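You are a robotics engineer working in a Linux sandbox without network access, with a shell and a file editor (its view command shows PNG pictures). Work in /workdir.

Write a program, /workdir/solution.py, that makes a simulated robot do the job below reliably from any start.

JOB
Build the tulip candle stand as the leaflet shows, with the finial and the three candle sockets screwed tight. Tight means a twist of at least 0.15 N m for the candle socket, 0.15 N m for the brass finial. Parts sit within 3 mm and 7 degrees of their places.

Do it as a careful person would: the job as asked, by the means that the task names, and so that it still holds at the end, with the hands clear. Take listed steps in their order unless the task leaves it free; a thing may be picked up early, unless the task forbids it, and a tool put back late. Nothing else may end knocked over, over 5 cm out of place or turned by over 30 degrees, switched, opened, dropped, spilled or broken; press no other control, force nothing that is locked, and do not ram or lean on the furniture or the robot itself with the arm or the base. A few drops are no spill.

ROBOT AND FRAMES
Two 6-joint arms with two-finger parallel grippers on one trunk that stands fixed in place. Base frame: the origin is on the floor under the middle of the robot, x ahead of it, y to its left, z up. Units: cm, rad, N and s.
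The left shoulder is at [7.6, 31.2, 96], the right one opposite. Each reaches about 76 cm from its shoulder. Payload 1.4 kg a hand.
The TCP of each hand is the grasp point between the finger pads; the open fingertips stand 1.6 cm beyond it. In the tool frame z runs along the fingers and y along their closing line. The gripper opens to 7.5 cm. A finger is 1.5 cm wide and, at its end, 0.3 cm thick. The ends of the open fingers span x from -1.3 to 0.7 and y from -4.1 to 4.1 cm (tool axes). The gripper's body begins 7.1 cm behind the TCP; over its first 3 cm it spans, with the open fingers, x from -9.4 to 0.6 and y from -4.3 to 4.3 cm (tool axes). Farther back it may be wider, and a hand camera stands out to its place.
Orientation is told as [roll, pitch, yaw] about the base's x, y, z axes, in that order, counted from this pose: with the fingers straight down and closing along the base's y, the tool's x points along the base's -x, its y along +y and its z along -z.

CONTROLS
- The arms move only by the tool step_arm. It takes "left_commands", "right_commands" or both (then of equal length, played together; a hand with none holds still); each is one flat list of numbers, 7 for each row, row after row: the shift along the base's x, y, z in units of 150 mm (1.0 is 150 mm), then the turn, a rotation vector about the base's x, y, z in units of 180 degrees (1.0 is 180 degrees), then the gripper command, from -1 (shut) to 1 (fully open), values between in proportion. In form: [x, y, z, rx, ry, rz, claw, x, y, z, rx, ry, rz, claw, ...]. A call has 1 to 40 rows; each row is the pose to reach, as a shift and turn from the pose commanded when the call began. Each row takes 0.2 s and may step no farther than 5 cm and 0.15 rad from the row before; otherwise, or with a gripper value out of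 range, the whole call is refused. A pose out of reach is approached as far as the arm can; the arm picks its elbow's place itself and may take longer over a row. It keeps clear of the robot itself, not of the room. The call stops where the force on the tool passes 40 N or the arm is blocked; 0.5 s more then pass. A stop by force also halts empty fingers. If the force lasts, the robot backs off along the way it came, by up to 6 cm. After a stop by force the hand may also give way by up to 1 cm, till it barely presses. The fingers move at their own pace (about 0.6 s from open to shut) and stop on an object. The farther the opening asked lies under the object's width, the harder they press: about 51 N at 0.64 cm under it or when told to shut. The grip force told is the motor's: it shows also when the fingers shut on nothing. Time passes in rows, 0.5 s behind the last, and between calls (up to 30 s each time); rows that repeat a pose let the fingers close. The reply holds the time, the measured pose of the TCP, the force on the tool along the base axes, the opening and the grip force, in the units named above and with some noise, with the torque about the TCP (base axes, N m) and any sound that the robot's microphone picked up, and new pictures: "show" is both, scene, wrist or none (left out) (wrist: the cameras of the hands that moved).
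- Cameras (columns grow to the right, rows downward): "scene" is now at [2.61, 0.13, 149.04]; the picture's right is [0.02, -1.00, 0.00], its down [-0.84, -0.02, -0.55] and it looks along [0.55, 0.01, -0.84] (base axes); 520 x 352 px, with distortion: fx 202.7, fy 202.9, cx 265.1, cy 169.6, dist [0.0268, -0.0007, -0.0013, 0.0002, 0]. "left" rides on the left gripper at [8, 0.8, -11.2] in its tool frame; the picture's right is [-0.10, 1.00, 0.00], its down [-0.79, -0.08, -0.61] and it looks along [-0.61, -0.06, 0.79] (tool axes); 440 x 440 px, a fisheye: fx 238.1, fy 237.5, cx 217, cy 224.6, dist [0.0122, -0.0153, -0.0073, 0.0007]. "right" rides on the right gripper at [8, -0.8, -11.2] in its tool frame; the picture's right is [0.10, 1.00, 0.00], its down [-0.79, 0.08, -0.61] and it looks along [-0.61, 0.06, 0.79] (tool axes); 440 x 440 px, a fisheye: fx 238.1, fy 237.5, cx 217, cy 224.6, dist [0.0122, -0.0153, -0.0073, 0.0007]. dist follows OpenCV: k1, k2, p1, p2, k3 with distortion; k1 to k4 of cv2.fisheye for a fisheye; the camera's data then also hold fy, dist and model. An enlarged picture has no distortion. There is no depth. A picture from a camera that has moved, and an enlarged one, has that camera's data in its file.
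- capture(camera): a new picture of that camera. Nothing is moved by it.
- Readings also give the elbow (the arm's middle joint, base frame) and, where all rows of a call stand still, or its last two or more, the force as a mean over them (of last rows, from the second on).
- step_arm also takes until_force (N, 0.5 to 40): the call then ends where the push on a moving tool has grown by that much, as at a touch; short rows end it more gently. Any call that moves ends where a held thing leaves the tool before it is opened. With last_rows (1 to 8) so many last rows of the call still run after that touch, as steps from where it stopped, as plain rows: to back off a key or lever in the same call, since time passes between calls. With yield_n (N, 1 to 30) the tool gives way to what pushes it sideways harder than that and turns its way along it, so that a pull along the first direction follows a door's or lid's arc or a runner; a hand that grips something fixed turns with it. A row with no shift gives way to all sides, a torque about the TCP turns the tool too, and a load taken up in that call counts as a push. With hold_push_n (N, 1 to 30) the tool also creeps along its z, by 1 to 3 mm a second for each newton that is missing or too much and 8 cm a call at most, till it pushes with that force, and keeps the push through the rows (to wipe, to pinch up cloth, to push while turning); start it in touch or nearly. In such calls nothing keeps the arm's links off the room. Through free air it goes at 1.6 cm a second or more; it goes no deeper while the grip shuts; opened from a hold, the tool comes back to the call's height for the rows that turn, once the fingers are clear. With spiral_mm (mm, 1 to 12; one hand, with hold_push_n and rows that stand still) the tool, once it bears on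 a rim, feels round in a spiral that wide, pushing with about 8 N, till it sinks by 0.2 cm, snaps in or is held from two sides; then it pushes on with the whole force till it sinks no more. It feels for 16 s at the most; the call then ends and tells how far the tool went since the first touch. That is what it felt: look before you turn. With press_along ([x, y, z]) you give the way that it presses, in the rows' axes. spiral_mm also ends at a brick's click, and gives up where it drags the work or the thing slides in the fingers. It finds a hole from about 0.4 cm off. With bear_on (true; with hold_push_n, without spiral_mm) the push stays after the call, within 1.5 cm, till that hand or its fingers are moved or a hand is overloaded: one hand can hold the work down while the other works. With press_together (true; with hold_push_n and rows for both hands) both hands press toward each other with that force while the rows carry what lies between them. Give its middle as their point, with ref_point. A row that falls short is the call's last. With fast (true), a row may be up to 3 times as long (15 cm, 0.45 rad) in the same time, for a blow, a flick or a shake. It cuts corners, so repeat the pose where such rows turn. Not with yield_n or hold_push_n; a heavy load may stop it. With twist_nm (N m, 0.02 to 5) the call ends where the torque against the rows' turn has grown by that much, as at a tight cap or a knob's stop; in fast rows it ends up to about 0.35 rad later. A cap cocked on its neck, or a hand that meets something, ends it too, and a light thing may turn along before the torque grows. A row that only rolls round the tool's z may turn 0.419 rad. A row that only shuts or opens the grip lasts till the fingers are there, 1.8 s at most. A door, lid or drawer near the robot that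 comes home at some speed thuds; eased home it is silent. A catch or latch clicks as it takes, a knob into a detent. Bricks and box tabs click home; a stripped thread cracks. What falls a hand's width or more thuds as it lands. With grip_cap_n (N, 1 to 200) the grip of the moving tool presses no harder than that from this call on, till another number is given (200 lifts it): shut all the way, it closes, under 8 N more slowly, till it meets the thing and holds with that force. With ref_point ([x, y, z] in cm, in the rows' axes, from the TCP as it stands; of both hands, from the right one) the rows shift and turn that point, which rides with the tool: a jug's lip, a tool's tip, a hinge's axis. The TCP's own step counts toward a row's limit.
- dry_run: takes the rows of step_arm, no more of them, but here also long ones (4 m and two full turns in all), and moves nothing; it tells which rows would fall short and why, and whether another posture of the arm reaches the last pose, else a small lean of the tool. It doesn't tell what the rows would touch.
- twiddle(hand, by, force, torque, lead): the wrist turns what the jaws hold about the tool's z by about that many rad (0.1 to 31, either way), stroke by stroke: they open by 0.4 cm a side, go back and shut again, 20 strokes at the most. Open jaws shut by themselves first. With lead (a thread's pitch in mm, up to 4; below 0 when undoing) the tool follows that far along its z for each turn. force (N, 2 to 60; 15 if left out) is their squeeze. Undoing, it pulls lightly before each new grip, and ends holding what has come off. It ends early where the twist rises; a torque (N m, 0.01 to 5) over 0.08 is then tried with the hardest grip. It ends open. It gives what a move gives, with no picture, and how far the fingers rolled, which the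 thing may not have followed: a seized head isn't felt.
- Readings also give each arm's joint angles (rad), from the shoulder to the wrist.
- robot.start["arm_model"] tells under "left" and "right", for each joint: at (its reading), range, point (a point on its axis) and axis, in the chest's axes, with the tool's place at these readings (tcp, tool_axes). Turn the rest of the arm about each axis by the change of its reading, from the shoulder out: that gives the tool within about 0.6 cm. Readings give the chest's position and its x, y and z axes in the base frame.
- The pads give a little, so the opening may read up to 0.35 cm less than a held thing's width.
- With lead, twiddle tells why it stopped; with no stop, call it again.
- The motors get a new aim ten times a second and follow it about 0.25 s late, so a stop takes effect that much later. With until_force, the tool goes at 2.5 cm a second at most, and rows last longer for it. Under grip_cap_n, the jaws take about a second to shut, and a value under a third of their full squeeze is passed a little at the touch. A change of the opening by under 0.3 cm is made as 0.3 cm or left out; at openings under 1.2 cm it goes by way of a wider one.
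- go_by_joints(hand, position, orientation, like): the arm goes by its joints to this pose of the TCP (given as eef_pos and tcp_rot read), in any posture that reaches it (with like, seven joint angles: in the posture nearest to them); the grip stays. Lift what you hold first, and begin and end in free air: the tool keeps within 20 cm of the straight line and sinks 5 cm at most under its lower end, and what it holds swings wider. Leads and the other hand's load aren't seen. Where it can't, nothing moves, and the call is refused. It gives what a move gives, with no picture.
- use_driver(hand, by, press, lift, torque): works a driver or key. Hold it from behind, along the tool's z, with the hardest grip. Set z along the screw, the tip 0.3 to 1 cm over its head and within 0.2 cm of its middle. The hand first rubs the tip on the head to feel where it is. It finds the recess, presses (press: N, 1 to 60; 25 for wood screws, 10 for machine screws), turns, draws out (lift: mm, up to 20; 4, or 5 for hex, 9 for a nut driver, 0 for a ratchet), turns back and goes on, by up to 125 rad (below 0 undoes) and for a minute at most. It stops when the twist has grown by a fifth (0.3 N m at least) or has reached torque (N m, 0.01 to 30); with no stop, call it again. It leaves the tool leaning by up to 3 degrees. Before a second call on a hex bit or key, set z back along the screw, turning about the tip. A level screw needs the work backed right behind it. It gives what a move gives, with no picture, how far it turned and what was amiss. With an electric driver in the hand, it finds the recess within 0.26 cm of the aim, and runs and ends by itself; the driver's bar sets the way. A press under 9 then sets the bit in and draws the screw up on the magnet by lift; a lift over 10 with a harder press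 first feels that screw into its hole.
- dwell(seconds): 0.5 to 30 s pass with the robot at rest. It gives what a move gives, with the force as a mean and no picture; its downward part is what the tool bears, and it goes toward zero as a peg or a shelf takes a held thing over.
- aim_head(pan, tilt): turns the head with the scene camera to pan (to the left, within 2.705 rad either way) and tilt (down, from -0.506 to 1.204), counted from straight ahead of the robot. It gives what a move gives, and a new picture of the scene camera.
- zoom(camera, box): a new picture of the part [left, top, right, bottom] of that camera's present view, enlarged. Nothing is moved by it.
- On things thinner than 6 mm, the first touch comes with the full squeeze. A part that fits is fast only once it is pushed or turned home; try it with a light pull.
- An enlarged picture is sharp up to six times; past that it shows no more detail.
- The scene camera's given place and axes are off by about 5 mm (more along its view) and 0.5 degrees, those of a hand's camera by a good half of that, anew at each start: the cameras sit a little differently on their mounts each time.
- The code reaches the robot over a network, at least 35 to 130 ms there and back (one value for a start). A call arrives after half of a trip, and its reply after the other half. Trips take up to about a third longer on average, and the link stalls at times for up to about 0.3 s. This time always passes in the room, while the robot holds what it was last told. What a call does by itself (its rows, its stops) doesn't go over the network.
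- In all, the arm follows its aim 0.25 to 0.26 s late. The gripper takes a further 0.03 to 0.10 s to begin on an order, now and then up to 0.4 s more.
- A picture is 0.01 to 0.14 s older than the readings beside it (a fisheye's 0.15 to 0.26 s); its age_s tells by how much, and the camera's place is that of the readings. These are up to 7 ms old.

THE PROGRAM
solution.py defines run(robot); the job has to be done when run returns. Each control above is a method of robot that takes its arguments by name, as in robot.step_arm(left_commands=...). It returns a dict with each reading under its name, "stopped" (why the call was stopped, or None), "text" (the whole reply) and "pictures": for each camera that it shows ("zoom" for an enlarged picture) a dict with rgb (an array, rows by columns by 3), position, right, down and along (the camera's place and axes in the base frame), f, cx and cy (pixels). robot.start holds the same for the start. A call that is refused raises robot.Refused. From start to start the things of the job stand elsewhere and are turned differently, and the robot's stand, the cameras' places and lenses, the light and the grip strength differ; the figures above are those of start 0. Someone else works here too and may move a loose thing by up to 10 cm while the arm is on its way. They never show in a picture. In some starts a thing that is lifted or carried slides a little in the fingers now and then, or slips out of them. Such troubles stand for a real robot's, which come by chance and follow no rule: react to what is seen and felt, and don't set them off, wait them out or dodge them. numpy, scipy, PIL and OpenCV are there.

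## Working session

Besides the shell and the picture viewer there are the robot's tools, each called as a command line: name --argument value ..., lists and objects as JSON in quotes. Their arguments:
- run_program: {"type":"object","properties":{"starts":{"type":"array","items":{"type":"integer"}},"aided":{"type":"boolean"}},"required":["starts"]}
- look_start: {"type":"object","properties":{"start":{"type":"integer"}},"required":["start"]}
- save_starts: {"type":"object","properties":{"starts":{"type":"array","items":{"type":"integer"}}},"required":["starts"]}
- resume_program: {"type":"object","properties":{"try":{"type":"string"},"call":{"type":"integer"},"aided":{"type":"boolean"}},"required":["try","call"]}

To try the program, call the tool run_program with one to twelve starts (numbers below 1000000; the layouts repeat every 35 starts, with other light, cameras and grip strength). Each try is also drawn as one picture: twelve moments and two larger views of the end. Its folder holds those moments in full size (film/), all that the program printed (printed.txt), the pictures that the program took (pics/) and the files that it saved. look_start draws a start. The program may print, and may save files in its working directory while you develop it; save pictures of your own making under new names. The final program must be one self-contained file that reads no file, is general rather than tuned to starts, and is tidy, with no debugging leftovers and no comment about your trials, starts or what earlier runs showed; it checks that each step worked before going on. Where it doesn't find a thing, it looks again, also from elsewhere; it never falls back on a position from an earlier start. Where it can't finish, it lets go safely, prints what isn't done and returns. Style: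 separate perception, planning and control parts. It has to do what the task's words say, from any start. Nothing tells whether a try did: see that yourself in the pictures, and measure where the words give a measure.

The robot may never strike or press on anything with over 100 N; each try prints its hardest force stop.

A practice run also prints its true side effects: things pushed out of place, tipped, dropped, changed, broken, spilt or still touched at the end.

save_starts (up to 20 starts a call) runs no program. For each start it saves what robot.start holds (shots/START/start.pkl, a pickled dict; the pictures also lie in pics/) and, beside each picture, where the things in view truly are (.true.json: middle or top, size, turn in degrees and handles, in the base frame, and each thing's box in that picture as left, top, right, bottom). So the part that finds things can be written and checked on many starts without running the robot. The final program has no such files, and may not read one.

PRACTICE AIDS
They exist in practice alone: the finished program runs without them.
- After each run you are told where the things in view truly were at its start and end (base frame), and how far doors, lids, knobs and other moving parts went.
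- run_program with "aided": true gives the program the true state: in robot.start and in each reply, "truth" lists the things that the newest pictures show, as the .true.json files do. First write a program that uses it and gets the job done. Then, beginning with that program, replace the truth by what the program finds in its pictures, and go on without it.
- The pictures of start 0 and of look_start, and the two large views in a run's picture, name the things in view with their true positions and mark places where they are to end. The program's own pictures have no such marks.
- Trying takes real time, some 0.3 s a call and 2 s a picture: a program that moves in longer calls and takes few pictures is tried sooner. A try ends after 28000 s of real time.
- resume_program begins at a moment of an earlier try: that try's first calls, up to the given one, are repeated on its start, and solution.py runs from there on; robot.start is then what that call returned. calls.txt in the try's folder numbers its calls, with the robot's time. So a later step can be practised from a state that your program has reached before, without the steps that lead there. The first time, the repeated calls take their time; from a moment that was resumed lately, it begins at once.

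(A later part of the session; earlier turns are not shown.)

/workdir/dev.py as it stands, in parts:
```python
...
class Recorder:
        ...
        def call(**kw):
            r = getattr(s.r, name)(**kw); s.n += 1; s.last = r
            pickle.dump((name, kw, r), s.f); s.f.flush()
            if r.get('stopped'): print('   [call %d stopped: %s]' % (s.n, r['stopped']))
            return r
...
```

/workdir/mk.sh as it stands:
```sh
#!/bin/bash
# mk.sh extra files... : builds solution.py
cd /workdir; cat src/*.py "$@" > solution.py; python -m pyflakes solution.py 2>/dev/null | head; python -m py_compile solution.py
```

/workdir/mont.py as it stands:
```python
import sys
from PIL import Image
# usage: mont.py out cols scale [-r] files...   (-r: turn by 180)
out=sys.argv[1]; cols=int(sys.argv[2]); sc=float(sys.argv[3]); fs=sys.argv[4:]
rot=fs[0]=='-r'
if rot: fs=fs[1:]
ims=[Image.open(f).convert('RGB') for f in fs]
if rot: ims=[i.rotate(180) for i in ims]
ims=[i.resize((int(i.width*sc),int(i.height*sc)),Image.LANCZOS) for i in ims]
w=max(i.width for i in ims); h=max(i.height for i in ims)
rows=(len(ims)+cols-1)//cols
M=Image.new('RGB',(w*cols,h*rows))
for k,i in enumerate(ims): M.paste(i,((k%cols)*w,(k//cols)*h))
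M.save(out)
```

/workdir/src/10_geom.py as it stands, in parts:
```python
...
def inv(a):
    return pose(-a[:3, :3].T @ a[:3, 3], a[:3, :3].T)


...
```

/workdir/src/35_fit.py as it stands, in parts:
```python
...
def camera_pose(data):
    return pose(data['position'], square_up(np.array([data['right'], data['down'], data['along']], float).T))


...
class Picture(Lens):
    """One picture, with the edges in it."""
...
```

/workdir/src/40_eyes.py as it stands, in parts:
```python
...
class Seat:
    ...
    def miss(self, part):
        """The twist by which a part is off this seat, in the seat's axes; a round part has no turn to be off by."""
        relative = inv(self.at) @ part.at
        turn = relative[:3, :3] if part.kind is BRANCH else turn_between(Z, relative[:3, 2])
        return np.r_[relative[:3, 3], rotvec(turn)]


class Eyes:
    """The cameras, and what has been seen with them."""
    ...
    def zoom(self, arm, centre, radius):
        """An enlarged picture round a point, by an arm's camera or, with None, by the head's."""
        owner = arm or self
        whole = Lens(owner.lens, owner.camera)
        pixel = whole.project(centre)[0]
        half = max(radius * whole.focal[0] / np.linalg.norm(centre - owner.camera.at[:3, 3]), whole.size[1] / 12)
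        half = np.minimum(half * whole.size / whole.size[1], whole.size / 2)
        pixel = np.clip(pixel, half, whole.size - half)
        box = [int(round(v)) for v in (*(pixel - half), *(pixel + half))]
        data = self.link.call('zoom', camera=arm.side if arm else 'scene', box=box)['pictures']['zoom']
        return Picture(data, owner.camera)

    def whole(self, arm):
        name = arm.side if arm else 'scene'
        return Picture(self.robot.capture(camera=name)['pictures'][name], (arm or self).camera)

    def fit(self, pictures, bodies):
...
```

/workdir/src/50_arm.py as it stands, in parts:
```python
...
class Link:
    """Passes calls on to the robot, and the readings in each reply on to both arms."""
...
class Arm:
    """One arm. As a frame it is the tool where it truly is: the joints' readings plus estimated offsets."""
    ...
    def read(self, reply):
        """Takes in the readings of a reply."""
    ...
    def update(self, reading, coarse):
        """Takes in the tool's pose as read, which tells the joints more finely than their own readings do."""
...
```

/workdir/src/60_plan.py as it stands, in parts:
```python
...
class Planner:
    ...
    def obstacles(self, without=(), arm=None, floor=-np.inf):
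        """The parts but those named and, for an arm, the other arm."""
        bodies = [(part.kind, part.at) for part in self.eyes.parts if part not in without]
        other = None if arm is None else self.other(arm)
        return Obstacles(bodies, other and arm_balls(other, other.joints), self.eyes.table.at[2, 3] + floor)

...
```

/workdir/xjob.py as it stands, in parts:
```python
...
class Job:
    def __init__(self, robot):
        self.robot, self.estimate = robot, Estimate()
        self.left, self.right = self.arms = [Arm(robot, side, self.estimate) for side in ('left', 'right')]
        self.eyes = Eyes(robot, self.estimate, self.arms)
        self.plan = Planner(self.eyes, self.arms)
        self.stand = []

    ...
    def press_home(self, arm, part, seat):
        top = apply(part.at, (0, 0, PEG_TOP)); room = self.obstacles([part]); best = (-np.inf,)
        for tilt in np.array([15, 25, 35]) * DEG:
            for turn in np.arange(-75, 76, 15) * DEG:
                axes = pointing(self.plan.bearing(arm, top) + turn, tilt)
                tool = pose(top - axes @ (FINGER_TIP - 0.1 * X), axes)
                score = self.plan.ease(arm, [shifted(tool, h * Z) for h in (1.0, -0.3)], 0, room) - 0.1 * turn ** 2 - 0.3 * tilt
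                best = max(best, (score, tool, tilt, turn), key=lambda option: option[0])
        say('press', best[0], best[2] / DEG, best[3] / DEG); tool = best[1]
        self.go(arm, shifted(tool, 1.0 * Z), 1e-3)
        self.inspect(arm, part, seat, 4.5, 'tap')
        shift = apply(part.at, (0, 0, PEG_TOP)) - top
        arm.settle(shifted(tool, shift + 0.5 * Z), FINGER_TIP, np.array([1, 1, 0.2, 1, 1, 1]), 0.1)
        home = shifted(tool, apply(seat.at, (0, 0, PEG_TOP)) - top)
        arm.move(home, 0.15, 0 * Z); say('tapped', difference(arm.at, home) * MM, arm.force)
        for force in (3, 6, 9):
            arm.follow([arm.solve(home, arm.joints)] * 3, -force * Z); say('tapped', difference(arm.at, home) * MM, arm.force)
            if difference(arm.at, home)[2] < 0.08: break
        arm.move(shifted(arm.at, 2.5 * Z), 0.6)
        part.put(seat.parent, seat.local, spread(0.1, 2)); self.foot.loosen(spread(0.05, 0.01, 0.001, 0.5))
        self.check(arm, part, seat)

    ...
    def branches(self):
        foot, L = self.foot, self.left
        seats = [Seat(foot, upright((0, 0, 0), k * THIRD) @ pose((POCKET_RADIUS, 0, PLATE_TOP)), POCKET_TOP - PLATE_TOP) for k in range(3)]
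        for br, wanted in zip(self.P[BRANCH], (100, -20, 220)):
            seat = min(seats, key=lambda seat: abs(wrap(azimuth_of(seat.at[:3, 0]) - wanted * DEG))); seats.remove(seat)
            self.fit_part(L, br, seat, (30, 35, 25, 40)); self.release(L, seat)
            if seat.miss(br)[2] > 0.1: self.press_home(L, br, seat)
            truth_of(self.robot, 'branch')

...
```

```bash
cd /workdir && python - <<'E'
p='src/40_eyes.py'; s=open(p).read()
s=s.replace('''        data = self.link.call('zoom', camera=arm.side if arm else 'scene', box=box)['pictures']['zoom']
        return Picture(data, owner.camera)
''','''        return self.picture(arm, self.link.call('zoom', camera=arm.side if arm else 'scene', box=box)['pictures']['zoom'])
''')
s=s.replace('''        return Picture(self.robot.capture(camera=name)['pictures'][name], (arm or self).camera)
''','''        return self.picture(arm, self.link.call('capture', camera=name)['pictures'][name])

    def picture(self, arm, data):
        if arm:
            arm.update(camera_pose(data) @ inv(arm.camera.nominal), arm.joints)
        return Picture(data, (arm or self).camera)
''')
open(p,'w').write(s)
p='xjob.py'; s=open(p).read()
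s=s.replace("room = self.obstacles([part])","room = self.plan.obstacles([part])")
s=s.replace('''        self.left, self.right = self.arms = [Arm(robot, side, self.estimate) for side in ('left', 'right')]
        self.eyes = Eyes(robot, self.estimate, self.arms)''','''        link = Link(robot)
        self.left, self.right = self.arms = [Arm(link, side, self.estimate) for side in ('left', 'right')]
        self.eyes = Eyes(link, self.estimate, self.arms)''')
s=s.replace("if seat.miss(br)[2] > 0.1:","if seat.miss(br)[2] > 0.15:")
open(p,'w').write(s)
E
grep -n "trim" src/*.py xjob.py x4.py; ./mk.sh dev.py xjob.py x4.py
```

```text
(no output)
```

run_program --starts '[0,2]' --aided true

```text
start 0: the program crashed; ended at 804 s after 355 calls; force stops 0; side effects: none; picture: runs/013_start0/film.png
truly, at the start (base frame, cm): candle stand foot middle [48.1, 2.4, 81.9], turned -118.0 degrees; wax pan middle [37.9, -23.6, 75.1], turned -93.0 degrees; short candle middle [36.4, 26.8, 77.7], turned -92.0 degrees; red tulip glass middle [37.4, -32.8, 79.1], turned -93.0 degrees; brass branch middle [53.9, 35.2, 77.0], turned -92.0 degrees; brass branch middle [45.4, 35.6, 77.0], turned -92.0 degrees; wax pan middle [46.5, -24.0, 75.1], turned -93.0 degrees; short candle middle [45.0, 26.5, 77.7], turned -92.0 degrees; red tulip glass middle [54.6, -33.7, 79.1], turned -93.0 degrees; red tulip glass middle [46.0, -33.3, 79.1], turned -93.0 degrees; wax pan middle [55.1, -24.4, 75.1], turned -93.0 degrees; short candle middle [53.6, 26.2, 77.7], turned -92.0 degrees; brass branch middle [36.8, 35.9, 77.0], turned -92.0 degrees; locking disc middle [47.7, 19.9, 75.1], turned -92.0 degrees; candle socket middle [38.3, -15.9, 75.9], turned -93.0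 degrees; candle socket middle [46.9, -16.3, 75.9], turned -93.0 degrees
truly, at the end (base frame, cm): candle stand foot middle [37.8, -3.1, 81.9], turned -116.0 degrees; wax pan middle [37.9, -23.6, 75.1], turned -93.0 degrees; short candle middle [36.4, 26.8, 77.7], turned -92.0 degrees; red tulip glass middle [37.4, -32.8, 79.1], turned -93.0 degrees; brass branch middle [33.3, -6.0, 86.9], turned -147.0 degrees; brass branch middle [42.4, -5.4, 86.9], turned -27.0 degrees; wax pan middle [46.5, -24.0, 75.1], turned -93.0 degrees; short candle middle [45.0, 26.5, 77.7], turned -92.0 degrees; red tulip glass middle [54.6, -33.7, 79.1], turned -93.0 degrees; red tulip glass middle [46.0, -33.3, 79.1], turned -93.0 degrees; wax pan middle [55.1, -24.4, 75.1], turned -93.0 degrees; short candle middle [53.6, 26.2, 77.7], turned -92.0 degrees; brass branch middle [37.4, 2.1, 86.9], turned 94.0 degrees; locking disc middle [37.7, -3.0, 88.1], turned 167.0 degrees; candle socket middle [38.3, -15.9, 75.9], turned -93.0 degrees; candle socket middle [46.9, -16.3, 75.9], turned -93.0 degrees
0.5  -0.03  0.51  0.  ] sd [0.23 0.11 0.35 0.22 0.36 3.13]
  truth []
     settled in 1 0.6794278858303204 [ 0.02 -0.65 -0.12  0.05 -0.13 -0.01]
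   squeeze 20 17.3 2.66
   stroke [ 0.13 -0.38  0.1  -0.33  0.03  2.52] strain [ 13.42 -11.44   4.56   2.98   3.06  -1.  ] T [-0.01  0.01  0.26] f [-2.7  2.1  0.1] w 2.62
  #61 open finial: foot 0.62/233 d0.5; branch 0.56/64 d0.4; branch 0.74/88 d0.3; branch 0.42/30 d0.4; disc 0.66/127 d0.3; finial 0.63/165 d0.3; left 0.71/150 d0.0
   miss [-0.   -0.01  0.41 -0.03  0.47  0.  ] sd [0.23 0.11 0.36 0.22 0.37 3.15]
  truth []
     settled in 2 0.46458084489274515 [ 0.09 -0.42 -0.1   0.11 -0.01 -0.07]
   squeeze 30 30.3 2.62
   stroke [ 1.13  0.11 -0.19 -0.02  0.18  1.99] strain [-3.79  3.45 -3.27 -0.88 -0.92 -0.14] T [0.11 0.06 0.25] f [-1.8  2.6  0. ] w 2.66
  #62 open finial: foot 0.62/224 d0.7; branch 0.60/72 d0.6; branch 0.74/79 d0.5; branch 0.44/28 d0.6; disc 0.66/126 d0.5; finial 0.62/164 d0.5; left 0.72/152 d0.0
   miss [ 0.01  0.01  0.42 -0.05  0.44  0.  ] sd [0.23 0.11 0.35 0.22 0.36 3.16]
  truth []
     settled in 0 0.4149982060720634 [-0.09 -0.36  0.15 -0.06 -0.1   0.02]
   squeeze 40 36.9 2.62
   stroke [ 1.88 -0.5  -0.02  0.01  0.24  2.97] strain [-12.6   11.65  -7.48  -2.97  -2.98   0.07] T [0.1  0.1  0.35] f [-3.7  1.7  1.6] w 2.62
  #63 open finial: foot 0.59/229 d0.2; branch 0.58/70 d0.3; branch 0.75/81 d0.2; branch 0.44/30 d0.2; disc 0.67/127 d0.2; finial 0.62/164 d0.2; left 0.73/150 d0.0
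   miss [ 0.03  0.01  0.44 -0.02  0.4   0.  ] sd [0.23 0.11 0.36 0.22 0.37 3.18]
  truth []
     settled in 2 0.2190440988884501 [-0.01 -0.   -0.12  0.02 -0.13 -0.13]
   squeeze 200 50.9 2.59
   stroke [ 0.66 -0.72 -0.28 -0.23  0.57  4.65] strain [-0.78  1.54 -2.09 -0.34 -0.32 -0.69] T [0.03 0.08 0.65] f [-1.7  0.7  0.8] w 2.59
Traceback (most recent call last):
  File "solution.py", line 1787, in run
    L.grip(5); L.move(shifted(L.at, 5 * Z))
               ~~~~~~^^^^^^^^^^^^^^^^^^^^^^
  File "solution.py", line 1148, in move
    self.follow(self.track(line(self.at, goal, stride)), push, **options)
                ~~~~~~~~~~^^^^^^^^^^^^^^^^^^^^^^^^^^^^^
  File "solution.py", line 1087, in track
    raise Trouble('the %s arm does not reach' % self.side)
<run_path>.Trouble: the left arm does not reach

start 2: the program crashed; ended at 79 s after 39 calls; force stops 1, the hardest at 40 N; side effects: laleh arm0 is still touched; picture: runs/013_start2/film.png
truly, at the start (base frame, cm): candle stand foot middle [55.0, -0.5, 81.9], turned -97.0 degrees; wax pan middle [40.6, -26.4, 75.1], turned -90.0 degrees; short candle middle [41.7, 22.5, 77.7], turned -89.0 degrees; red tulip glass middle [40.6, -35.7, 79.1], turned -90.0 degrees; brass branch middle [58.7, 31.8, 77.0], turned -89.0 degrees; brass branch middle [50.1, 31.7, 77.0], turned -89.0 degrees; wax pan middle [49.2, -26.4, 75.1], turned -90.0 degrees; short candle middle [50.2, 22.6, 77.7], turned -89.0 degrees; red tulip glass middle [57.8, -35.6, 79.1], turned -90.0 degrees; red tulip glass middle [49.2, -35.7, 79.1], turned -90.0 degrees; wax pan middle [57.8, -26.3, 75.1], turned -90.0 degrees; short candle middle [58.8, 22.8, 77.7], turned -89.0 degrees; brass branch middle [41.5,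 31.6, 77.0], turned -89.0 degrees; locking disc middle [53.3, 16.2, 75.1], turned -89.0 degrees; candle socket middle [40.5, -18.7, 75.9], turned -90.0 degrees; candle socket middle [49.1, -18.7, 75.9], turned -90.0 degrees
truly, at the end (base frame, cm): candle stand foot middle [44.8, -2.5, 81.9], turned -112.0 degrees; wax pan middle [40.6, -26.4, 75.1], turned -90.0 degrees; short candle middle [41.7, 22.5, 77.7], turned -89.0 degrees; red tulip glass middle [40.6, -35.7, 79.1], turned -90.0 degrees; brass branch middle [58.7, 31.8, 77.0], turned -89.0 degrees; brass branch middle [50.1, 31.7, 77.0], turned -89.0 degrees; wax pan middle [49.2, -26.4, 75.1], turned -90.0 degrees; short candle middle [50.3, 22.7, 77.7], turned -89.0 degrees; red tulip glass middle [57.8, -35.6, 79.1], turned -90.0 degrees; red tulip glass middle [49.2, -35.7, 79.1], turned -90.0 degrees; wax pan middle [57.8, -26.3, 75.1], turned -90.0 degrees; short candle middle [58.9, 22.8, 77.7], turned -89.0 degrees; brass branch middle [41.7, 31.6, 77.1], turned -88.0 degrees; locking disc middle [53.3, 16.2, 75.1], turned -89.0 degrees; candle socket middle [40.5, -18.7, 75.9], turned -90.0 degrees; candle socket middle [49.1, -18.7, 75.9], turned -90.0 degrees
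.53  0.04 -0.13] [-2.8 -1.5  0.8]
  #9 slid: right 0.68/138 d0.0; foot 0.63/571 d2.0
  truth [([44.8, -2.5, 81.9], -112.0, 0)]
   foot [43.26 -2.16 74.15] -142.25080018672918
== checkpoint foot at call 31
PART branch [  1.38  30.    70.   256.75]
  #10 over branch: left 0.63/137 d0.1; branch 0.43/274 d19.9
  #11 over branch: left 0.63/137 d0.1; branch 0.43/273 d19.9
  #12 at branch: left 0.63/113 d0.0; branch 0.19/272 d1.1
   [call 39 stopped: stopped in row 2 (left hand): the force on the tool passed its limit at 40 N (the readings are from after the stop); the commanded pose is now the measured one]
Traceback (most recent call last):
  File "solution.py", line 1749, in run
    stage(job, 'branches', job.branches)
    ~~~~~^^^^^^^^^^^^^^^^^^^^^^^^^^^^^^^
  File "solution.py", line 1744, in stage
    work(); job.done.append(name); checkpoint(job, name)
    ~~~~^^
  File "solution.py", line 1724, in branches
    self.fit_part(L, br, seat, (30, 35, 25, 40)); self.release(L, seat)
    ~~~~~~~~~~~~~^^^^^^^^^^^^^^^^^^^^^^^^^^^^^^^
  File "solution.py", line 1703, in fit_part
    self.pick(arm, part, here, tilt)
    ~~~~~~~~~^^^^^^^^^^^^^^^^^^^^^^^
  File "solution.py", line 1608, in pick
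    self.approach(arm, part, lambda: grasp(kind, part.at, azimuth_of(part.at[:3, 0]) + relative if kind is BRANCH else azimuth, tilt),
    ~~~~~~~~~~~~~^^^^^^^^^^^^^^^^^^^^^^^^^^^^^^^^^^^^^^^^^^^^^^^^^^^^^^^^^^^^^^^^^^^^^^^^^^^^^^^^^^^^^^^^^^^^^^^^^^^^^^^^^^^^^^^^^^^^^
  File "solution.py", line 1575, in approach
    arm.settle(goal(), 0 * Z, np.array([1, 1, 0.7, 4, 4, 4]), 0.13)
    ~~~~~~~~~~^^^^^^^^^^^^^^^^^^^^^^^^^^^^^^^^^^^^^^^^^^^^^^^^^^^^^
  File "solution.py", line 1170, in settle
    self.play_aims([self.aim + step + np.sign(step) * slack])
    ~~~~~~~~~~~~~~^^^^^^^^^^^^^^^^^^^^^^^^^^^^^^^^^^^^^^^^^^^
  File "solution.py", line 1128, in play_aims
    raise Stopped('the %s arm was %s' % (self.side, stopped))
<run_path>.Stopped: the left arm was stopped in row 2 (left hand): the force on the tool passed its limit at 40 N (the readings are from after the stop); the commanded pose is now the measured one
```

```bash
cd /workdir
sed -n '/checkpoint foot/,$p' runs/013_start0/printed.txt | cut -c1-210 | grep -v "settled in" | head -230
```

```text
== checkpoint foot at call 31
PART branch [  1.52  30.    70.   260.78]
  #10 over branch: left 0.68/141 d0.1; branch 0.50/232 d3.6
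  #11 at branch: left 0.63/165 d0.0; branch 0.56/186 d0.5
   width 1.71
  #12 held branch: left 0.60/151 d0.1; branch 0.53/151 d0.4
   in hand [-0.14 -0.13  0.42  0.14 -0.27  0.11] w 1.68
  #13 line branch: foot 0.57/430,0.66/456 d4.2; left 0.54/135,0.58/70 d0.1; branch 0.55/151,0.55/244 d0.4
   miss [-0.34 -0.64 37.43 -0.57 -0.48  0.02] sd [0.17 0.16 0.16 0.18 0.24 0.23]
     1.0 [ 1.19 -1.49 29.81  0.08 -0.27  0.08]
     0.4 [ 0.85  0.38 22.15  0.15 -0.15  0.32]
  #14 line branch: foot 0.66/321,0.63/414 d0.6; left 0.50/94,0.00/0 d0.0; branch 0.50/150,0.56/178 d0.1
   miss [ 2.12  1.25 21.75  0.15  0.02  0.36] sd [0.12 0.12 0.11 0.15 0.19 0.17]
   at 1.6 [-1.51 -0.68 17.1  -0.07  0.54  0.05]
   at 0.8999999999999999 [-1.27 -0.91  9.81 -0.19  0.4   0.04]
   at 0 [-1.05 -1.15  1.05 -0.43  0.48  0.13]
   pressed [-0.95 -1.07  0.69 -0.52  0.51  0.07] f [ 0.4 -0.8  5.8]
  #15 in branch: foot 0.63/318,0.63/425 d0.3; left 0.45/108,0.55/8 d0.1; branch 0.51/116,0.61/112 d0.1
   miss [-0.1   0.49  0.7  -0.41  0.6   0.06] sd [0.16 0.14 0.11 0.18 0.24 0.22]
  #16 left branch: foot 0.61/462,0.63/456 d1.4; branch 0.60/200,0.58/238 d0.8; left 0.64/122,0.81/46 d0.2
   miss [-0.09 -0.4  -0.1  -0.32 -0.15  0.76] sd [0.19 0.17 0.14 0.21 0.31 0.22]
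  truth [([53.9, 35.2, 77.0], -92.0, 0), ([45.4, 35.6, 77.0], -92.0, 0), ([36.8, 2.1, 86.9], 99.0, 0)]
PART branch [  1.56  30.   -70.     1.03]
  #17 over branch: left 0.80/127 d0.0; branch 0.58/311 d4.2
  #18 at branch: left 0.75/162 d0.0; branch 0.51/312 d0.5
   width 1.71
  #19 held branch: left 0.74/148 d0.0; branch 0.54/288 d2.1
   in hand [-1.2   1.64  0.49  0.09  0.2   1.33] w 1.71
  #20 line branch: foot 0.66/422,0.61/465 d9.3; branch 0.62/248,0.48/164 d7.1; left 0.72/158,0.78/67 d0.1; branch 0.50/285,0.61/200 d0.2
   miss [-2.04  4.51 37.04  0.31  1.31 -0.31] sd [0.19 0.15 0.15 0.21 0.28 0.17]
     1.0 [ 1.36  0.71 32.12 -0.09 -0.16 -0.13]
     0.4 [-0.13  0.66 24.2  -0.    0.01 -0.16]
  #21 line branch: foot 0.71/366,0.57/433 d0.2; branch 0.63/98,0.47/164 d0.3; left 0.70/16,0.78/11 d0.0; branch 0.53/218,0.55/180 d0.1
   miss [ 0.19  1.21 24.26  0.15  0.01 -0.15] sd [0.14 0.1  0.1  0.17 0.23 0.14]
   at 1.6 [-0.53  0.01 17.36  0.17 -0.19  0.08]
   at 0.8999999999999999 [-0.99  0.22  4.07  0.22 -0.13  0.03]
   at 0 [ 0.3  -0.31 -1.23  0.16 -0.44 -0.06]
   pressed [-0.65 -0.43 -2.18  0.22 -0.39 -0.09] f [0.  1.9 3.9]
  #22 in branch: foot 0.68/348,0.57/427 d1.4; branch 0.62/81,0.49/165 d1.2; left 0.61/60,0.60/27 d0.0; branch 0.64/195,0.60/110 d1.3
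   miss [-0.1  -0.63  0.13 -0.48  0.44 -0.42] sd [0.16 0.12 0.1  0.19 0.24 0.17]
  #23 left branch: foot 0.67/417,0.59/473 d0.5; branch 0.60/251,0.48/165 d0.4; branch 0.58/244,0.62/139 d0.9; left 0.77/176,0.68/53 d0.1
   miss [-0.02 -0.55 -0.05 -0.34  0.43 -0.63] sd [0.3  0.22 0.13 0.39 0.55 0.25]
  truth [([53.9, 35.2, 77.0], -92.0, 0), ([42.5, -5.1, 86.9], -22.0, 0), ([36.8, 2.1, 86.9], 99.0, 0)]
PART branch [  2.    30.     0.   -49.07]
  #24 over branch: left 0.78/137 d0.0; branch 0.62/310 d3.4
  #25 at branch: left 0.74/161 d0.0; branch 0.61/313 d1.0
   width 1.68
  #26 held branch: left 0.67/144 d0.0; branch 0.64/288 d0.3
   in hand [ 0.06  0.08 -0.28 -0.15  0.13 -0.03] w 1.68
  #27 line branch: foot 0.60/483,0.54/447 d1.7; branch 0.73/157,0.43/75 d1.3; branch 0.42/181,0.59/82 d1.3; left 0.59/77,0.44/89 d0.0; branch 0.51/280,0.49/264 d0.1
   miss [-0.04 -0.67 36.15 -0.3   0.68  0.16] sd [0.13 0.22 0.13 0.39 0.16 0.35]
     1.0 [ 1.22 -0.32 27.71 -0.21 -0.21 -0.24]
     0.4 [ 0.08 -0.93 24.42 -0.15 -0.2  -0.03]
  #28 line branch: foot 0.63/408,0.53/421 d1.2; branch 0.69/73,0.45/71 d1.0; branch 0.47/170,0.64/55 d1.2; left 0.66/18,0.61/10 d0.0; branch 0.49/176,0.43/180 d0.0
   miss [ 1.02 -1.15 24.1  -0.09 -0.18 -0.08] sd [0.09 0.18 0.09 0.33 0.13 0.28]
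   at 1.6 [ 0.48  0.93 18.15  0.38 -0.26 -0.2 ]
   at 0.8999999999999999 [ 0.15  0.64 10.33  0.38 -0.18 -0.16]
   at 0 [ 0.41  0.84  0.55  0.09 -0.19 -0.22]
   pressed [-0.01  0.64 -0.84  0.2  -0.19 -0.25] f [-1.9  0.   5.9]
  #29 in branch: foot 0.62/415,0.53/408 d0.5; branch 0.68/63,0.50/72 d0.5; branch 0.51/135,0.68/53 d0.5; left 0.72/21,0.68/22 d0.0; branch 0.63/111,0.60/114 d0.3
   miss [-0.09  0.12 -0.07  0.26 -0.2  -0.23] sd [0.09 0.33 0.08 0.66 0.14 0.33]
  #30 left branch: foot 0.61/473,0.55/453 d0.8; branch 0.72/125,0.43/72 d0.7; branch 0.41/182,0.58/84 d0.7; branch 0.61/223,0.55/247 d0.8; left 0.65/50,0.66/40 d0.0
   miss [-0.16  0.27 -0.03  0.24 -0.   -0.18] sd [0.12 0.25 0.12 0.44 0.14 0.29]
  truth [([33.5, -6.3, 86.9], -142.0, 0), ([42.5, -5.1, 86.9], -22.0, 0), ([36.8, 2.1, 86.9], 99.0, 0)]
== checkpoint branches at call 137
PART locking disc [  1.36  30.    10.   -81.11]
  #31 over locking disc: left 0.75/124 d0.0; disc 0.80/185 d3.7
  #32 at locking disc: left 0.65/109 d0.0; disc 0.78/185 d0.5
   width 5.04
  #33 held locking disc: left 0.58/91 d0.0; disc 0.64/163 d0.7
   in hand [-0.48  0.02  0.54 -0.06  0.79  0.04] w 5.04
  #34 line locking disc: foot 0.63/419,0.58/387 d3.7; branch 0.58/106,0.70/119 d2.8; branch 0.54/251,0.58/232 d3.0; branch 0.62/247,0.53/215 d3.0; left 0.71/151,0.42/93 d0.0; disc 0.59/163,0.71/145 d0.2
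   miss [-3.1  -1.76 37.55  0.08  0.32  0.  ] sd [0.13 0.13 0.1  0.15 0.16 2.71]
     1.0 [-0.23 -0.27 29.8  -0.1   0.24  0.  ]
     0.4 [-0.92  0.43 26.    0.01  0.23  0.  ]
  #35 line locking disc: foot 0.69/382,0.57/191 d0.3; branch 0.46/67,0.63/80 d0.4; branch 0.53/112,0.61/235 d0.4; branch 0.63/154,0.55/85 d0.4; left 0.57/104,0.35/95 d0.0; disc 0.57/163,0.58/150 d0.1
   miss [-0.02 -0.46 25.51  0.04  0.2   0.  ] sd [0.1  0.11 0.07 0.11 0.12 2.71]
   at 1.8000000000000003 [-0.77  0.69 19.61  0.21  0.23  0.  ]
   at 1.1 [-0.33  0.48 12.66 -0.28  0.01  0.  ]
   at 0 [-0.64  0.97  1.44 -0.34 -0.08  0.  ]
   pressed [-0.85  0.47 -0.28 -0.46 -0.18  0.  ] f [0.  0.4 4.5]
  #36 in locking disc: foot 0.67/331,0.63/245 d0.8; branch 0.52/42,0.65/43 d0.7; branch 0.58/47,0.60/186 d0.7; branch 0.66/95,0.52/88 d0.7; left 0.62/123,0.39/78 d0.0; disc 0.50/150,0.61/143 d0.1
   miss [-0.11 -0.5   0.08 -0.33 -0.41  0.  ] sd [0.09 0.09 0.07 0.16 0.15 2.73]
  #37 left locking disc: foot 0.64/312,0.65/313 d1.3; branch 0.57/45,0.69/51 d1.1; branch 0.58/92,0.62/185 d1.2; branch 0.68/160,0.54/130 d1.1; disc 0.50/178,0.64/175 d1.2; left 0.62/88,0.39/65 d0.0
   miss [-0.09 -0.66  0.02 -0.29 -0.21  0.  ] sd [0.1  0.1  0.07 0.17 0.17 4.04]
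  truth [([37.6, -3.0, 88.1], 176.0, 0)]
== checkpoint disc at call 170
  #38 over finial: left 0.75/129 d0.0; finial 0.68/166 d4.8
  #39 at finial: left 0.68/149 d0.0; finial 0.70/169 d1.3
   width 2.66
  #40 held finial: left 0.62/135 d0.0; finial 0.62/145 d0.6
   in hand [-0.37 -0.06  0.44 -0.42 -1.32 -0.12] w 2.66
   first [  30.     34.01 -125.99]
  #41 line finial: foot 0.66/341,0.65/145 d4.0; branch 0.55/191,0.64/61 d2.9; branch 0.62/184,0.61/88 d3.2; branch 0.60/62,0.59/74 d2.8; disc 0.64/175,0.69/171 d2.7; left 0.69/152,0.41/115 d0.0; finial 0.64/144
   miss [ 1.35 -1.47 27.59 -0.7  -0.71  0.  ] sd [0.19 0.14 0.11 0.22 0.43 2.73]
     1.0 [ 0.14 -0.34 21.15  0.22 -0.    0.  ]
     0.4 [ 0.2   0.1  16.16  0.11  0.13  0.  ]
  #42 line finial: foot 0.67/229,0.45/43 d1.2; branch 0.62/54,0.68/39 d1.2; branch 0.68/136,0.58/21 d1.1; branch 0.23/9,0.59/35 d1.1; disc 0.54/156,0.66/169 d1.1; left 0.65/124,0.39/101 d0.0; finial 0.55/144,0.
   miss [-0.89  0.26 16.78  0.03  0.26  0.  ] sd [0.16 0.12 0.09 0.19 0.35 2.73]
== checkpoint finial at call 192
   at [ 0.19  0.46 10.84 -0.05  0.02  0.  ]
   pressed [ 0.85 -0.23  8.75 -0.25  0.13  0.  ] [ 1.  -0.1 -1.3]
  #43 on finial: foot 0.69/240,0.54/52 d0.5; branch 0.64/56,0.42/8 d0.5; branch 0.64/135,0.53/33 d0.5; branch 0.31/21,0.50/43 d0.5; disc 0.49/148,0.68/169 d0.4; left 0.65/129,0.32/104 d0.0; finial 0.52/144,0.58
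   miss [ 0.31  0.03  9.14 -0.24  0.36  0.  ] sd [0.13 0.1  0.08 0.17 0.3  2.72]
  truth []
   stroke [-1.9  -1.03 -1.68  0.38  0.48 -0.03] strain [-7.22  5.63 -4.21 -1.52 -1.68  0.9 ] T [-0.1  -0.12  0.05] f [-3.1  1.5 -1. ] w 2.66
   miss [ 1.42 -1.14  6.35 -0.32 -0.3   0.  ]
  #44 turned finial: foot 0.65/72 d6.1; branch 0.61/32 d4.3; branch 0.48/48 d4.4; branch 0.50/37 d4.2; disc 0.59/143 d3.8; left 0.60/130 d0.0; finial 0.47/144 d0.0
   miss [0.52 0.23 6.75 0.5  0.01 0.  ] sd [0.25 0.12 0.19 0.2  0.29 2.72]
  truth []
   then 5.0 44.03635759078431 -135.9636424092157
  #45 open finial: foot 0.66/244 d4.6; branch 0.66/80 d3.6; branch 0.76/93 d3.8; branch 0.53/31 d3.8; disc 0.64/132 d3.5; finial 0.60/164 d2.4; left 0.67/137 d0.0
   miss [0.18 0.38 7.8  0.62 0.74 0.  ] sd [0.29 0.15 0.45 0.3  0.53 2.91]
  truth []
   squeeze 10 10.8 2.66
   stroke [-1.34 -1.58  0.09 -0.37  0.1   0.49] strain [ 1.9  -1.09 -0.56  0.36  0.43 -0.09] T [-0.02 -0.04 -0.01] f [ 1.1 -1.5  0.5] w 2.62
  #46 open finial: foot 0.68/223 d0.9; branch 0.65/93 d1.1; branch 0.68/75 d1.2; branch 0.48/25 d1.1; disc 0.63/134 d1.2; finial 0.62/163 d1.4; left 0.73/143 d0.0
   miss [0.12 0.17 7.1  0.37 0.76 0.  ] sd [0.25 0.13 0.4  0.25 0.42 2.93]
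  truth []
   squeeze 10 10.4 2.62
   stroke [-1.3  -0.29  0.33  0.22  0.53  0.52] strain [-14.54  16.51  -9.58  -3.99  -3.79  -0.33] T [-0.12 -0.12  0.07] f [ 1.4 -0.8  0.8] w 2.62
  #47 open finial: foot 0.67/230 d0.9; branch 0.64/86 d0.7; branch 0.73/78 d0.7; branch 0.39/27 d0.7; disc 0.63/133 d0.7; finial 0.64/163 d1.2; left 0.72/145 d0.0
   miss [0.   0.08 6.43 0.2  0.76 0.  ] sd [0.23 0.12 0.38 0.23 0.38 2.94]
  truth []
   squeeze 10 13.4 2.62
   stroke [-1.49 -0.66  0.49 -0.37  0.48  0.43] strain [-1.53  1.74 -2.46 -0.36 -0.48 -0.09] T [0.14 0.02 0.06] f [ 2.7 -2.9  2.5] w 2.62
  #48 open finial: foot 0.67/235 d0.6; branch 0.67/77 d0.5; branch 0.74/87 d0.5; branch 0.53/27 d0.4; disc 0.63/132 d0.4; finial 0.63/164 d0.9; left 0.72/146 d0.0
   miss [-0.06  0.04  5.78  0.13  0.79  0.  ] sd [0.22 0.12 0.38 0.23 0.36 2.96]
  truth []
   squeeze 10 8.7 2.62
   stroke [-0.93 -0.32  0.84 -0.12  0.06  0.79] strain [-0.73  1.6  -2.22 -0.35 -0.24 -0.17] T [0.12 0.13 0.04] f [ 3.5 -3.1  1.7] w 2.62
  #49 open finial: foot 0.67/228 d0.4; branch 0.68/78 d0.4; branch 0.74/80 d0.3; branch 0.37/27 d0.3; disc 0.62/132 d0.3; finial 0.64/164 d0.9; left 0.73/147 d0.0
   miss [-0.11  0.1   5.1   0.05  0.8   0.  ] sd [0.22 0.11 0.37 0.22 0.36 2.97]
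  truth []
   squeeze 10 9.8 2.62
   stroke [-1.28 -0.2   0.57 -0.2   0.04  0.68] strain [ 4.5  -4.13  0.66  1.06  1.1  -0.08] T [-0.1  -0.05  0.04] f [ 2.4 -1.3  0.4] w 2.62
  #50 open finial: foot 0.67/228 d0.8; branch 0.66/69 d0.7; branch 0.74/90 d0.7; branch 0.37/27 d0.7; disc 0.62/128 d0.7; finial 0.64/165 d0.6; left 0.72/148 d0.0
   miss [-0.11  0.12  4.51  0.07  0.84  0.  ] sd [0.22 0.11 0.37 0.22 0.36 2.99]
  truth []
   squeeze 10 9.7 2.62
   stroke [-0.99 -1.7   1.19 -0.39  0.27  0.41] strain [-5.69  6.75 -4.9  -1.57 -1.53 -0.16] T [0.09 0.05 0.06] f [ 2.7 -4.   2.2] w 2.62
  #51 open finial: foot 0.69/223 d0.8; branch 0.68/79 d0.7; branch 0.73/79 d0.7; branch 0.47/27 d0.7; disc 0.63/130 d0.6; finial 0.64/164 d0.8; left 0.73/149 d0.0
   miss [-0.14  0.16  3.84  0.04  0.85  0.  ] sd [0.22 0.11 0.37 0.23 0.36 3.  ]
  truth []
   squeeze 10 11.0 2.62
   stroke [-1.02 -0.37  0.57 -0.05  0.44  0.16] strain [-7.4   8.13 -5.55 -1.97 -1.97 -0.14] T [0.13 0.08 0.06] f [ 3.2 -2.7  2.1] w 2.62
  #52 open finial: foot 0.64/229 d0.6; branch 0.66/69 d0.6; branch 0.74/87 d0.6; branch 0.50/28 d0.6; disc 0.62/129 d0.6; finial 0.65/165 d1.2; left 0.73/148 d0.0
   miss [-0.15  0.15  3.24  0.05  0.88  0.  ] sd [0.22 0.11 0.37 0.22 0.36 3.02]
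  truth []
   squeeze 10 13.5 2.62
   stroke [-1.02 -0.59  0.23 -0.34  0.24  0.64] strain [ 1.08 -0.84 -0.95  0.27  0.22 -0.1 ] T [0.11 0.06 0.06] f [ 2.9 -2.5  2.1] w 2.62
  #53 open finial: foot 0.65/231 d0.2; branch 0.68/70 d0.2; branch 0.75/80 d0.2; branch 0.45/27 d0.2; disc 0.63/128 d0.2; finial 0.62/164 d0.5; left 0.71/148 d0.0
   miss [-0.18  0.15  2.56  0.03  0.89  0.  ] sd [0.22 0.12 0.37 0.23 0.36 3.03]
  truth []
   squeeze 10 13.4 2.62
   stroke [-0.41 -0.52  0.39 -0.19  0.25  0.71] strain [-4.95  5.72 -4.16 -1.35 -1.31 -0.19] T [-0.12 -0.1   0.05] f [ 1.4 -1.6  0.9] w 2.62
  #54 open finial: foot 0.66/227 d0.8; branch 0.67/73 d0.7; branch 0.74/82 d0.7; branch 0.47/28 d0.7; disc 0.64/125 d0.7; finial 0.64/164 d0.5; left 0.71/154 d0.0
   miss [-0.18  0.15  1.97  0.02  0.92  0.  ] sd [0.22 0.11 0.36 0.22 0.36 3.05]
  truth []
   squeeze 10 10.1 2.62
   stroke [-1.19 -0.26 -0.23  0.24  0.47  0.55] strain [-11.87  13.64  -7.66  -3.31  -3.1   -0.3 ] T [-0.12 -0.16  0.05] f [0.5 0.5 1.5] w 2.62
  #55 open finial: foot 0.67/230 d0.4; branch 0.68/72 d0.5; branch 0.75/76 d0.5; branch 0.50/28 d0.5; disc 0.63/131 d0.5; finial 0.63/164 d1.0; left 0.74/148 d0.0
   miss [-0.14  0.15  1.32  0.06  0.88  0.  ] sd [0.23 0.11 0.37 0.22 0.36 3.06]
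  truth []
   squeeze 10 9.0 2.62
   stroke [-1.24  0.23  0.06 -0.03  0.38  0.73] strain [-1.78  2.32 -2.63 -0.54 -0.53 -0.15] T [ 0.05  0.02 -0.01] f [ 1.9 -2.2  1.2] w 2.62
  #56 open finial: foot 0.68/229 d0.3; branch 0.61/54 d0.3; branch 0.76/92 d0.3; branch 0.50/30 d0.3; disc 0.63/126 d0.3; finial 0.63/165 d0.4; left 0.73/149 d0.0
   miss [-0.04  0.17  0.76  0.08  0.84  0.  ] sd [0.23 0.11 0.37 0.22 0.37 3.08]
  truth []
   squeeze 10 9.7 2.62
   stroke [ 2.28  4.16 -0.13  0.6  -0.15  2.09] strain [-5.29  4.98 -3.69 -1.3  -1.25 -0.4 ] T [0.03 0.05 0.21] f [ 3.8 -1.6  1.8] w 2.66
  #57 open finial: foot 0.69/229 d0.7; branch 0.63/63 d0.5; branch 0.74/89 d0.6; branch 0.48/28 d0.7; disc 0.63/128 d0.6; finial 0.65/165 d0.8; left 0.71/150 d0.0
   miss [-0.02  0.11  0.55  0.05  0.76  0.  ] sd [0.23 0.11 0.37 0.21 0.37 3.09]
  truth []
   squeeze 10 10.3 2.66
   stroke [ 0.44  1.82 -0.53  0.42  0.21  1.62] strain [-9.68 10.7  -6.05 -2.62 -2.46 -0.44] T [-0.12 -0.11  0.13] f [ 0.5 -0.6  0. ] w 2.66
  #58 open finial: foot 0.66/231 d0.2; branch 0.68/77 d0.2; branch 0.74/73 d0.1; branch 0.48/30 d0.2; disc 0.64/129 d0.1; finial 0.63/163 d0.1; left 0.73/150 d0.0
   miss [-0.03  0.04  0.47  0.    0.65  0.  ] sd [0.23 0.11 0.36 0.22 0.36 3.11]
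  truth []
   squeeze 10 8.6 2.66
   stroke [ 0.94 -0.32  0.08  0.04 -0.18  1.7 ] strain [ 1.21 -0.45 -1.15  0.12  0.27 -0.32] T [0.08 0.02 0.11] f [-0.4 -0.3  0.7] w 2.66
  #59 open finial: foot 0.65/237 d1.0; branch 0.64/73 d0.8; branch 0.69/68 d0.9; branch 0.45/30 d0.8; disc 0.66/136 d0.8; finial 0.63/163 d0.7; left 0.72/144 d0.0
   miss [-0.02  0.02  0.39 -0.    0.59  0.  ] sd [0.23 0.11 0.36 0.22 0.36 3.12]
  truth []
   squeeze 15 10.1 2.66
   stroke [ 1.31  0.28 -0.54  0.02  0.16  1.36] strain [-5.81  5.   -4.   -1.28 -1.37  0.03] T [ 0.02 -0.02  0.11] f [-3.5  4.  -0.1] w 2.66
  #60 open finial: foot 0.66/226 d0.9; branch 0.62/85 d0.8; branch 0.70/64 d0.9; branch 0.45/28 d0.7; disc 0.67/127 d0.8; finial 0.63/164 d0.8; left 0.71/151 d0.0
   miss [ 0.01  0.03  0.5  -0.03  0.51  0.  ] sd [0.23 0.11 0.35 0.22 0.36 3.13]
  truth []
   squeeze 20 17.3 2.66
   stroke [ 0.13 -0.38  0.1  -0.33  0.03  2.52] strain [ 13.42 -11.44   4.56   2.98   3.06  -1.  ] T [-0.01  0.01  0.26] f [-2.7  2.1  0.1] w 2.62
  #61 open finial: foot 0.62/233 d0.5; branch 0.56/64 d0.4; branch 0.74/88 d0.3; branch 0.42/30 d0.4; disc 0.66/127 d0.3; finial 0.63/165 d0.3; left 0.71/150 d0.0
   miss [-0.   -0.01  0.41 -0.03  0.47  0.  ] sd [0.23 0.11 0.36 0.22 0.37 3.15]
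  truth []
   squeeze 30 30.3 2.62
   stroke [ 1.13  0.11 -0.19 -0.02  0.18  1.99] strain [-3.79  3.45 -3.27 -0.88 -0.92 -0.14] T [0.11 0.06 0.25] f [-1.8  2.6  0. ] w 2.66
  #62 open finial: foot 0.62/224 d0.7; branch 0.60/72 d0.6; branch 0.74/79 d0.5; branch 0.44/28 d0.6; disc 0.66/126 d0.5; finial 0.62/164 d0.5; left 0.72/152 d0.0
   miss [ 0.01  0.01  0.42 -0.05  0.44  0.  ] sd [0.23 0.11 0.35 0.22 0.36 3.16]
  truth []
   squeeze 40 36.9 2.62
   stroke [ 1.88 -0.5  -0.02  0.01  0.24  2.97] strain [-12.6   11.65  -7.48  -2.97  -2.98   0.07] T [0.1  0.1  0.35] f [-3.7  1.7  1.6] w 2.62
  #63 open finial: foot 0.59/229 d0.2; branch 0.58/70 d0.3; branch 0.75/81 d0.2; branch 0.44/30 d0.2; disc 0.67/127 d0.2; finial 0.62/164 d0.2; left 0.73/150 d0.0
   miss [ 0.03  0.01  0.44 -0.02  0.4   0.  ] sd [0.23 0.11 0.36 0.22 0.37 3.18]
  truth []
   squeeze 200 50.9 2.59
   stroke [ 0.66 -0.72 -0.28 -0.23  0.57  4.65] strain [-0.78  1.54 -2.09 -0.34 -0.32 -0.69] T [0.03 0.08 0.65] f [-1.7  0.7  0.8] w 2.59
Traceback (most recent call last):
  File "solution.py", line 1787, in run
    L.grip(5); L.move(shifted(L.at, 5 * Z))
               ~~~~~~^^^^^^^^^^^^^^^^^^^^^^
  File "solution.py", line 1148, in move
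    self.follow(self.track(line(self.at, goal, stride)), push, **options)
                ~~~~~~~~~~^^^^^^^^^^^^^^^^^^^^^^^^^^^^^
  File "solution.py", line 1087, in track
    raise Trouble('the %s arm does not reach' % self.side)
<run_path>.Trouble: the left arm does not reach
```

```bash
cd /workdir && python mont.py v/a.png 3 1.2 runs/013_start2/f010.jpg runs/013_start2/f011.jpg runs/013_start2/f012.jpg; head -30 runs/013_start2/printed.txt | cut -c1-200
```

```text
  #1 calib: left 0.73/176 d6.3; foot 0.51/583 d29.1
  #2 calib: left 0.63/132 d0.2; foot 0.67/535 d0.7
  #3 calib: left 0.63/147 d0.1; foot 0.66/541 d4.9
  #4 calib: right 0.85/176 d3.8; foot 0.50/594 d21.8
  #5 calib: right 0.63/130 d0.2; foot 0.64/554 d1.1
  #6 calib: right 0.61/144 d0.1; foot 0.61/541 d5.7
== checkpoint calib at call 13
  #7 over foot: right 0.64/149 d0.1; foot 0.64/557 d2.1
  #8 at foot: right 0.58/171 d0.1; foot 0.65/440 d1.1
     settled in 0 0.7782593285246688 [-0.25 -0.25 -0.68  0.1   0.06  0.05]
   width 0.99 tilt 35.0 right [(array([53.6 , -0.31]), -127), (array([51.62,  2.5 ]), -162), (array([42.09, -0.55]), -162), (array([43.07, -2.38]), -141)]
   lifted [ 1.57  0.09  2.31  0.07 -0.28 -0.01] [-2.8 -2.  -4.1]
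   leg 0 [-0.3   0.35  5.37  0.04 -0.3   0.4 ] [-4.1 -3.8 -6.2] 0.99
  truth [([52.8, 2.3, 81.9], -131.0, 0)]
   leg 1 [ 7.17  5.31  4.71  1.28 -1.81 -0.21] [ 6.8  3.5 -6.1] 0.99
  truth [([44.5, -0.6, 81.9], -132.0, 0)]
   leg 2 [ 2.68  1.99  5.6   0.97 -0.84 -0.25] [-1.3  0.  -6.1] 0.99
  truth [([44.8, -2.5, 81.9], -112.0, 0)]
   down [-3.04 -2.13  3.57  0.53  0.04 -0.13] [-2.8 -1.5  0.8]
  #9 slid: right 0.68/138 d0.0; foot 0.63/571 d2.0
  truth [([44.8, -2.5, 81.9], -112.0, 0)]
   foot [43.26 -2.16 74.15] -142.25080018672918
== checkpoint foot at call 31
PART branch [  1.38  30.    70.   256.75]
  #10 over branch: left 0.63/137 d0.1; branch 0.43/274 d19.9
  #11 over branch: left 0.63/137 d0.1; branch 0.43/273 d19.9
  #12 at branch: left 0.63/113 d0.0; branch 0.19/272 d1.1
   [call 39 stopped: stopped in row 2 (left hand): the force on the tool passed its limit at 40 N (the readings are from after the stop); the commanded pose is now the measured one]
Traceback (most recent call last):
```

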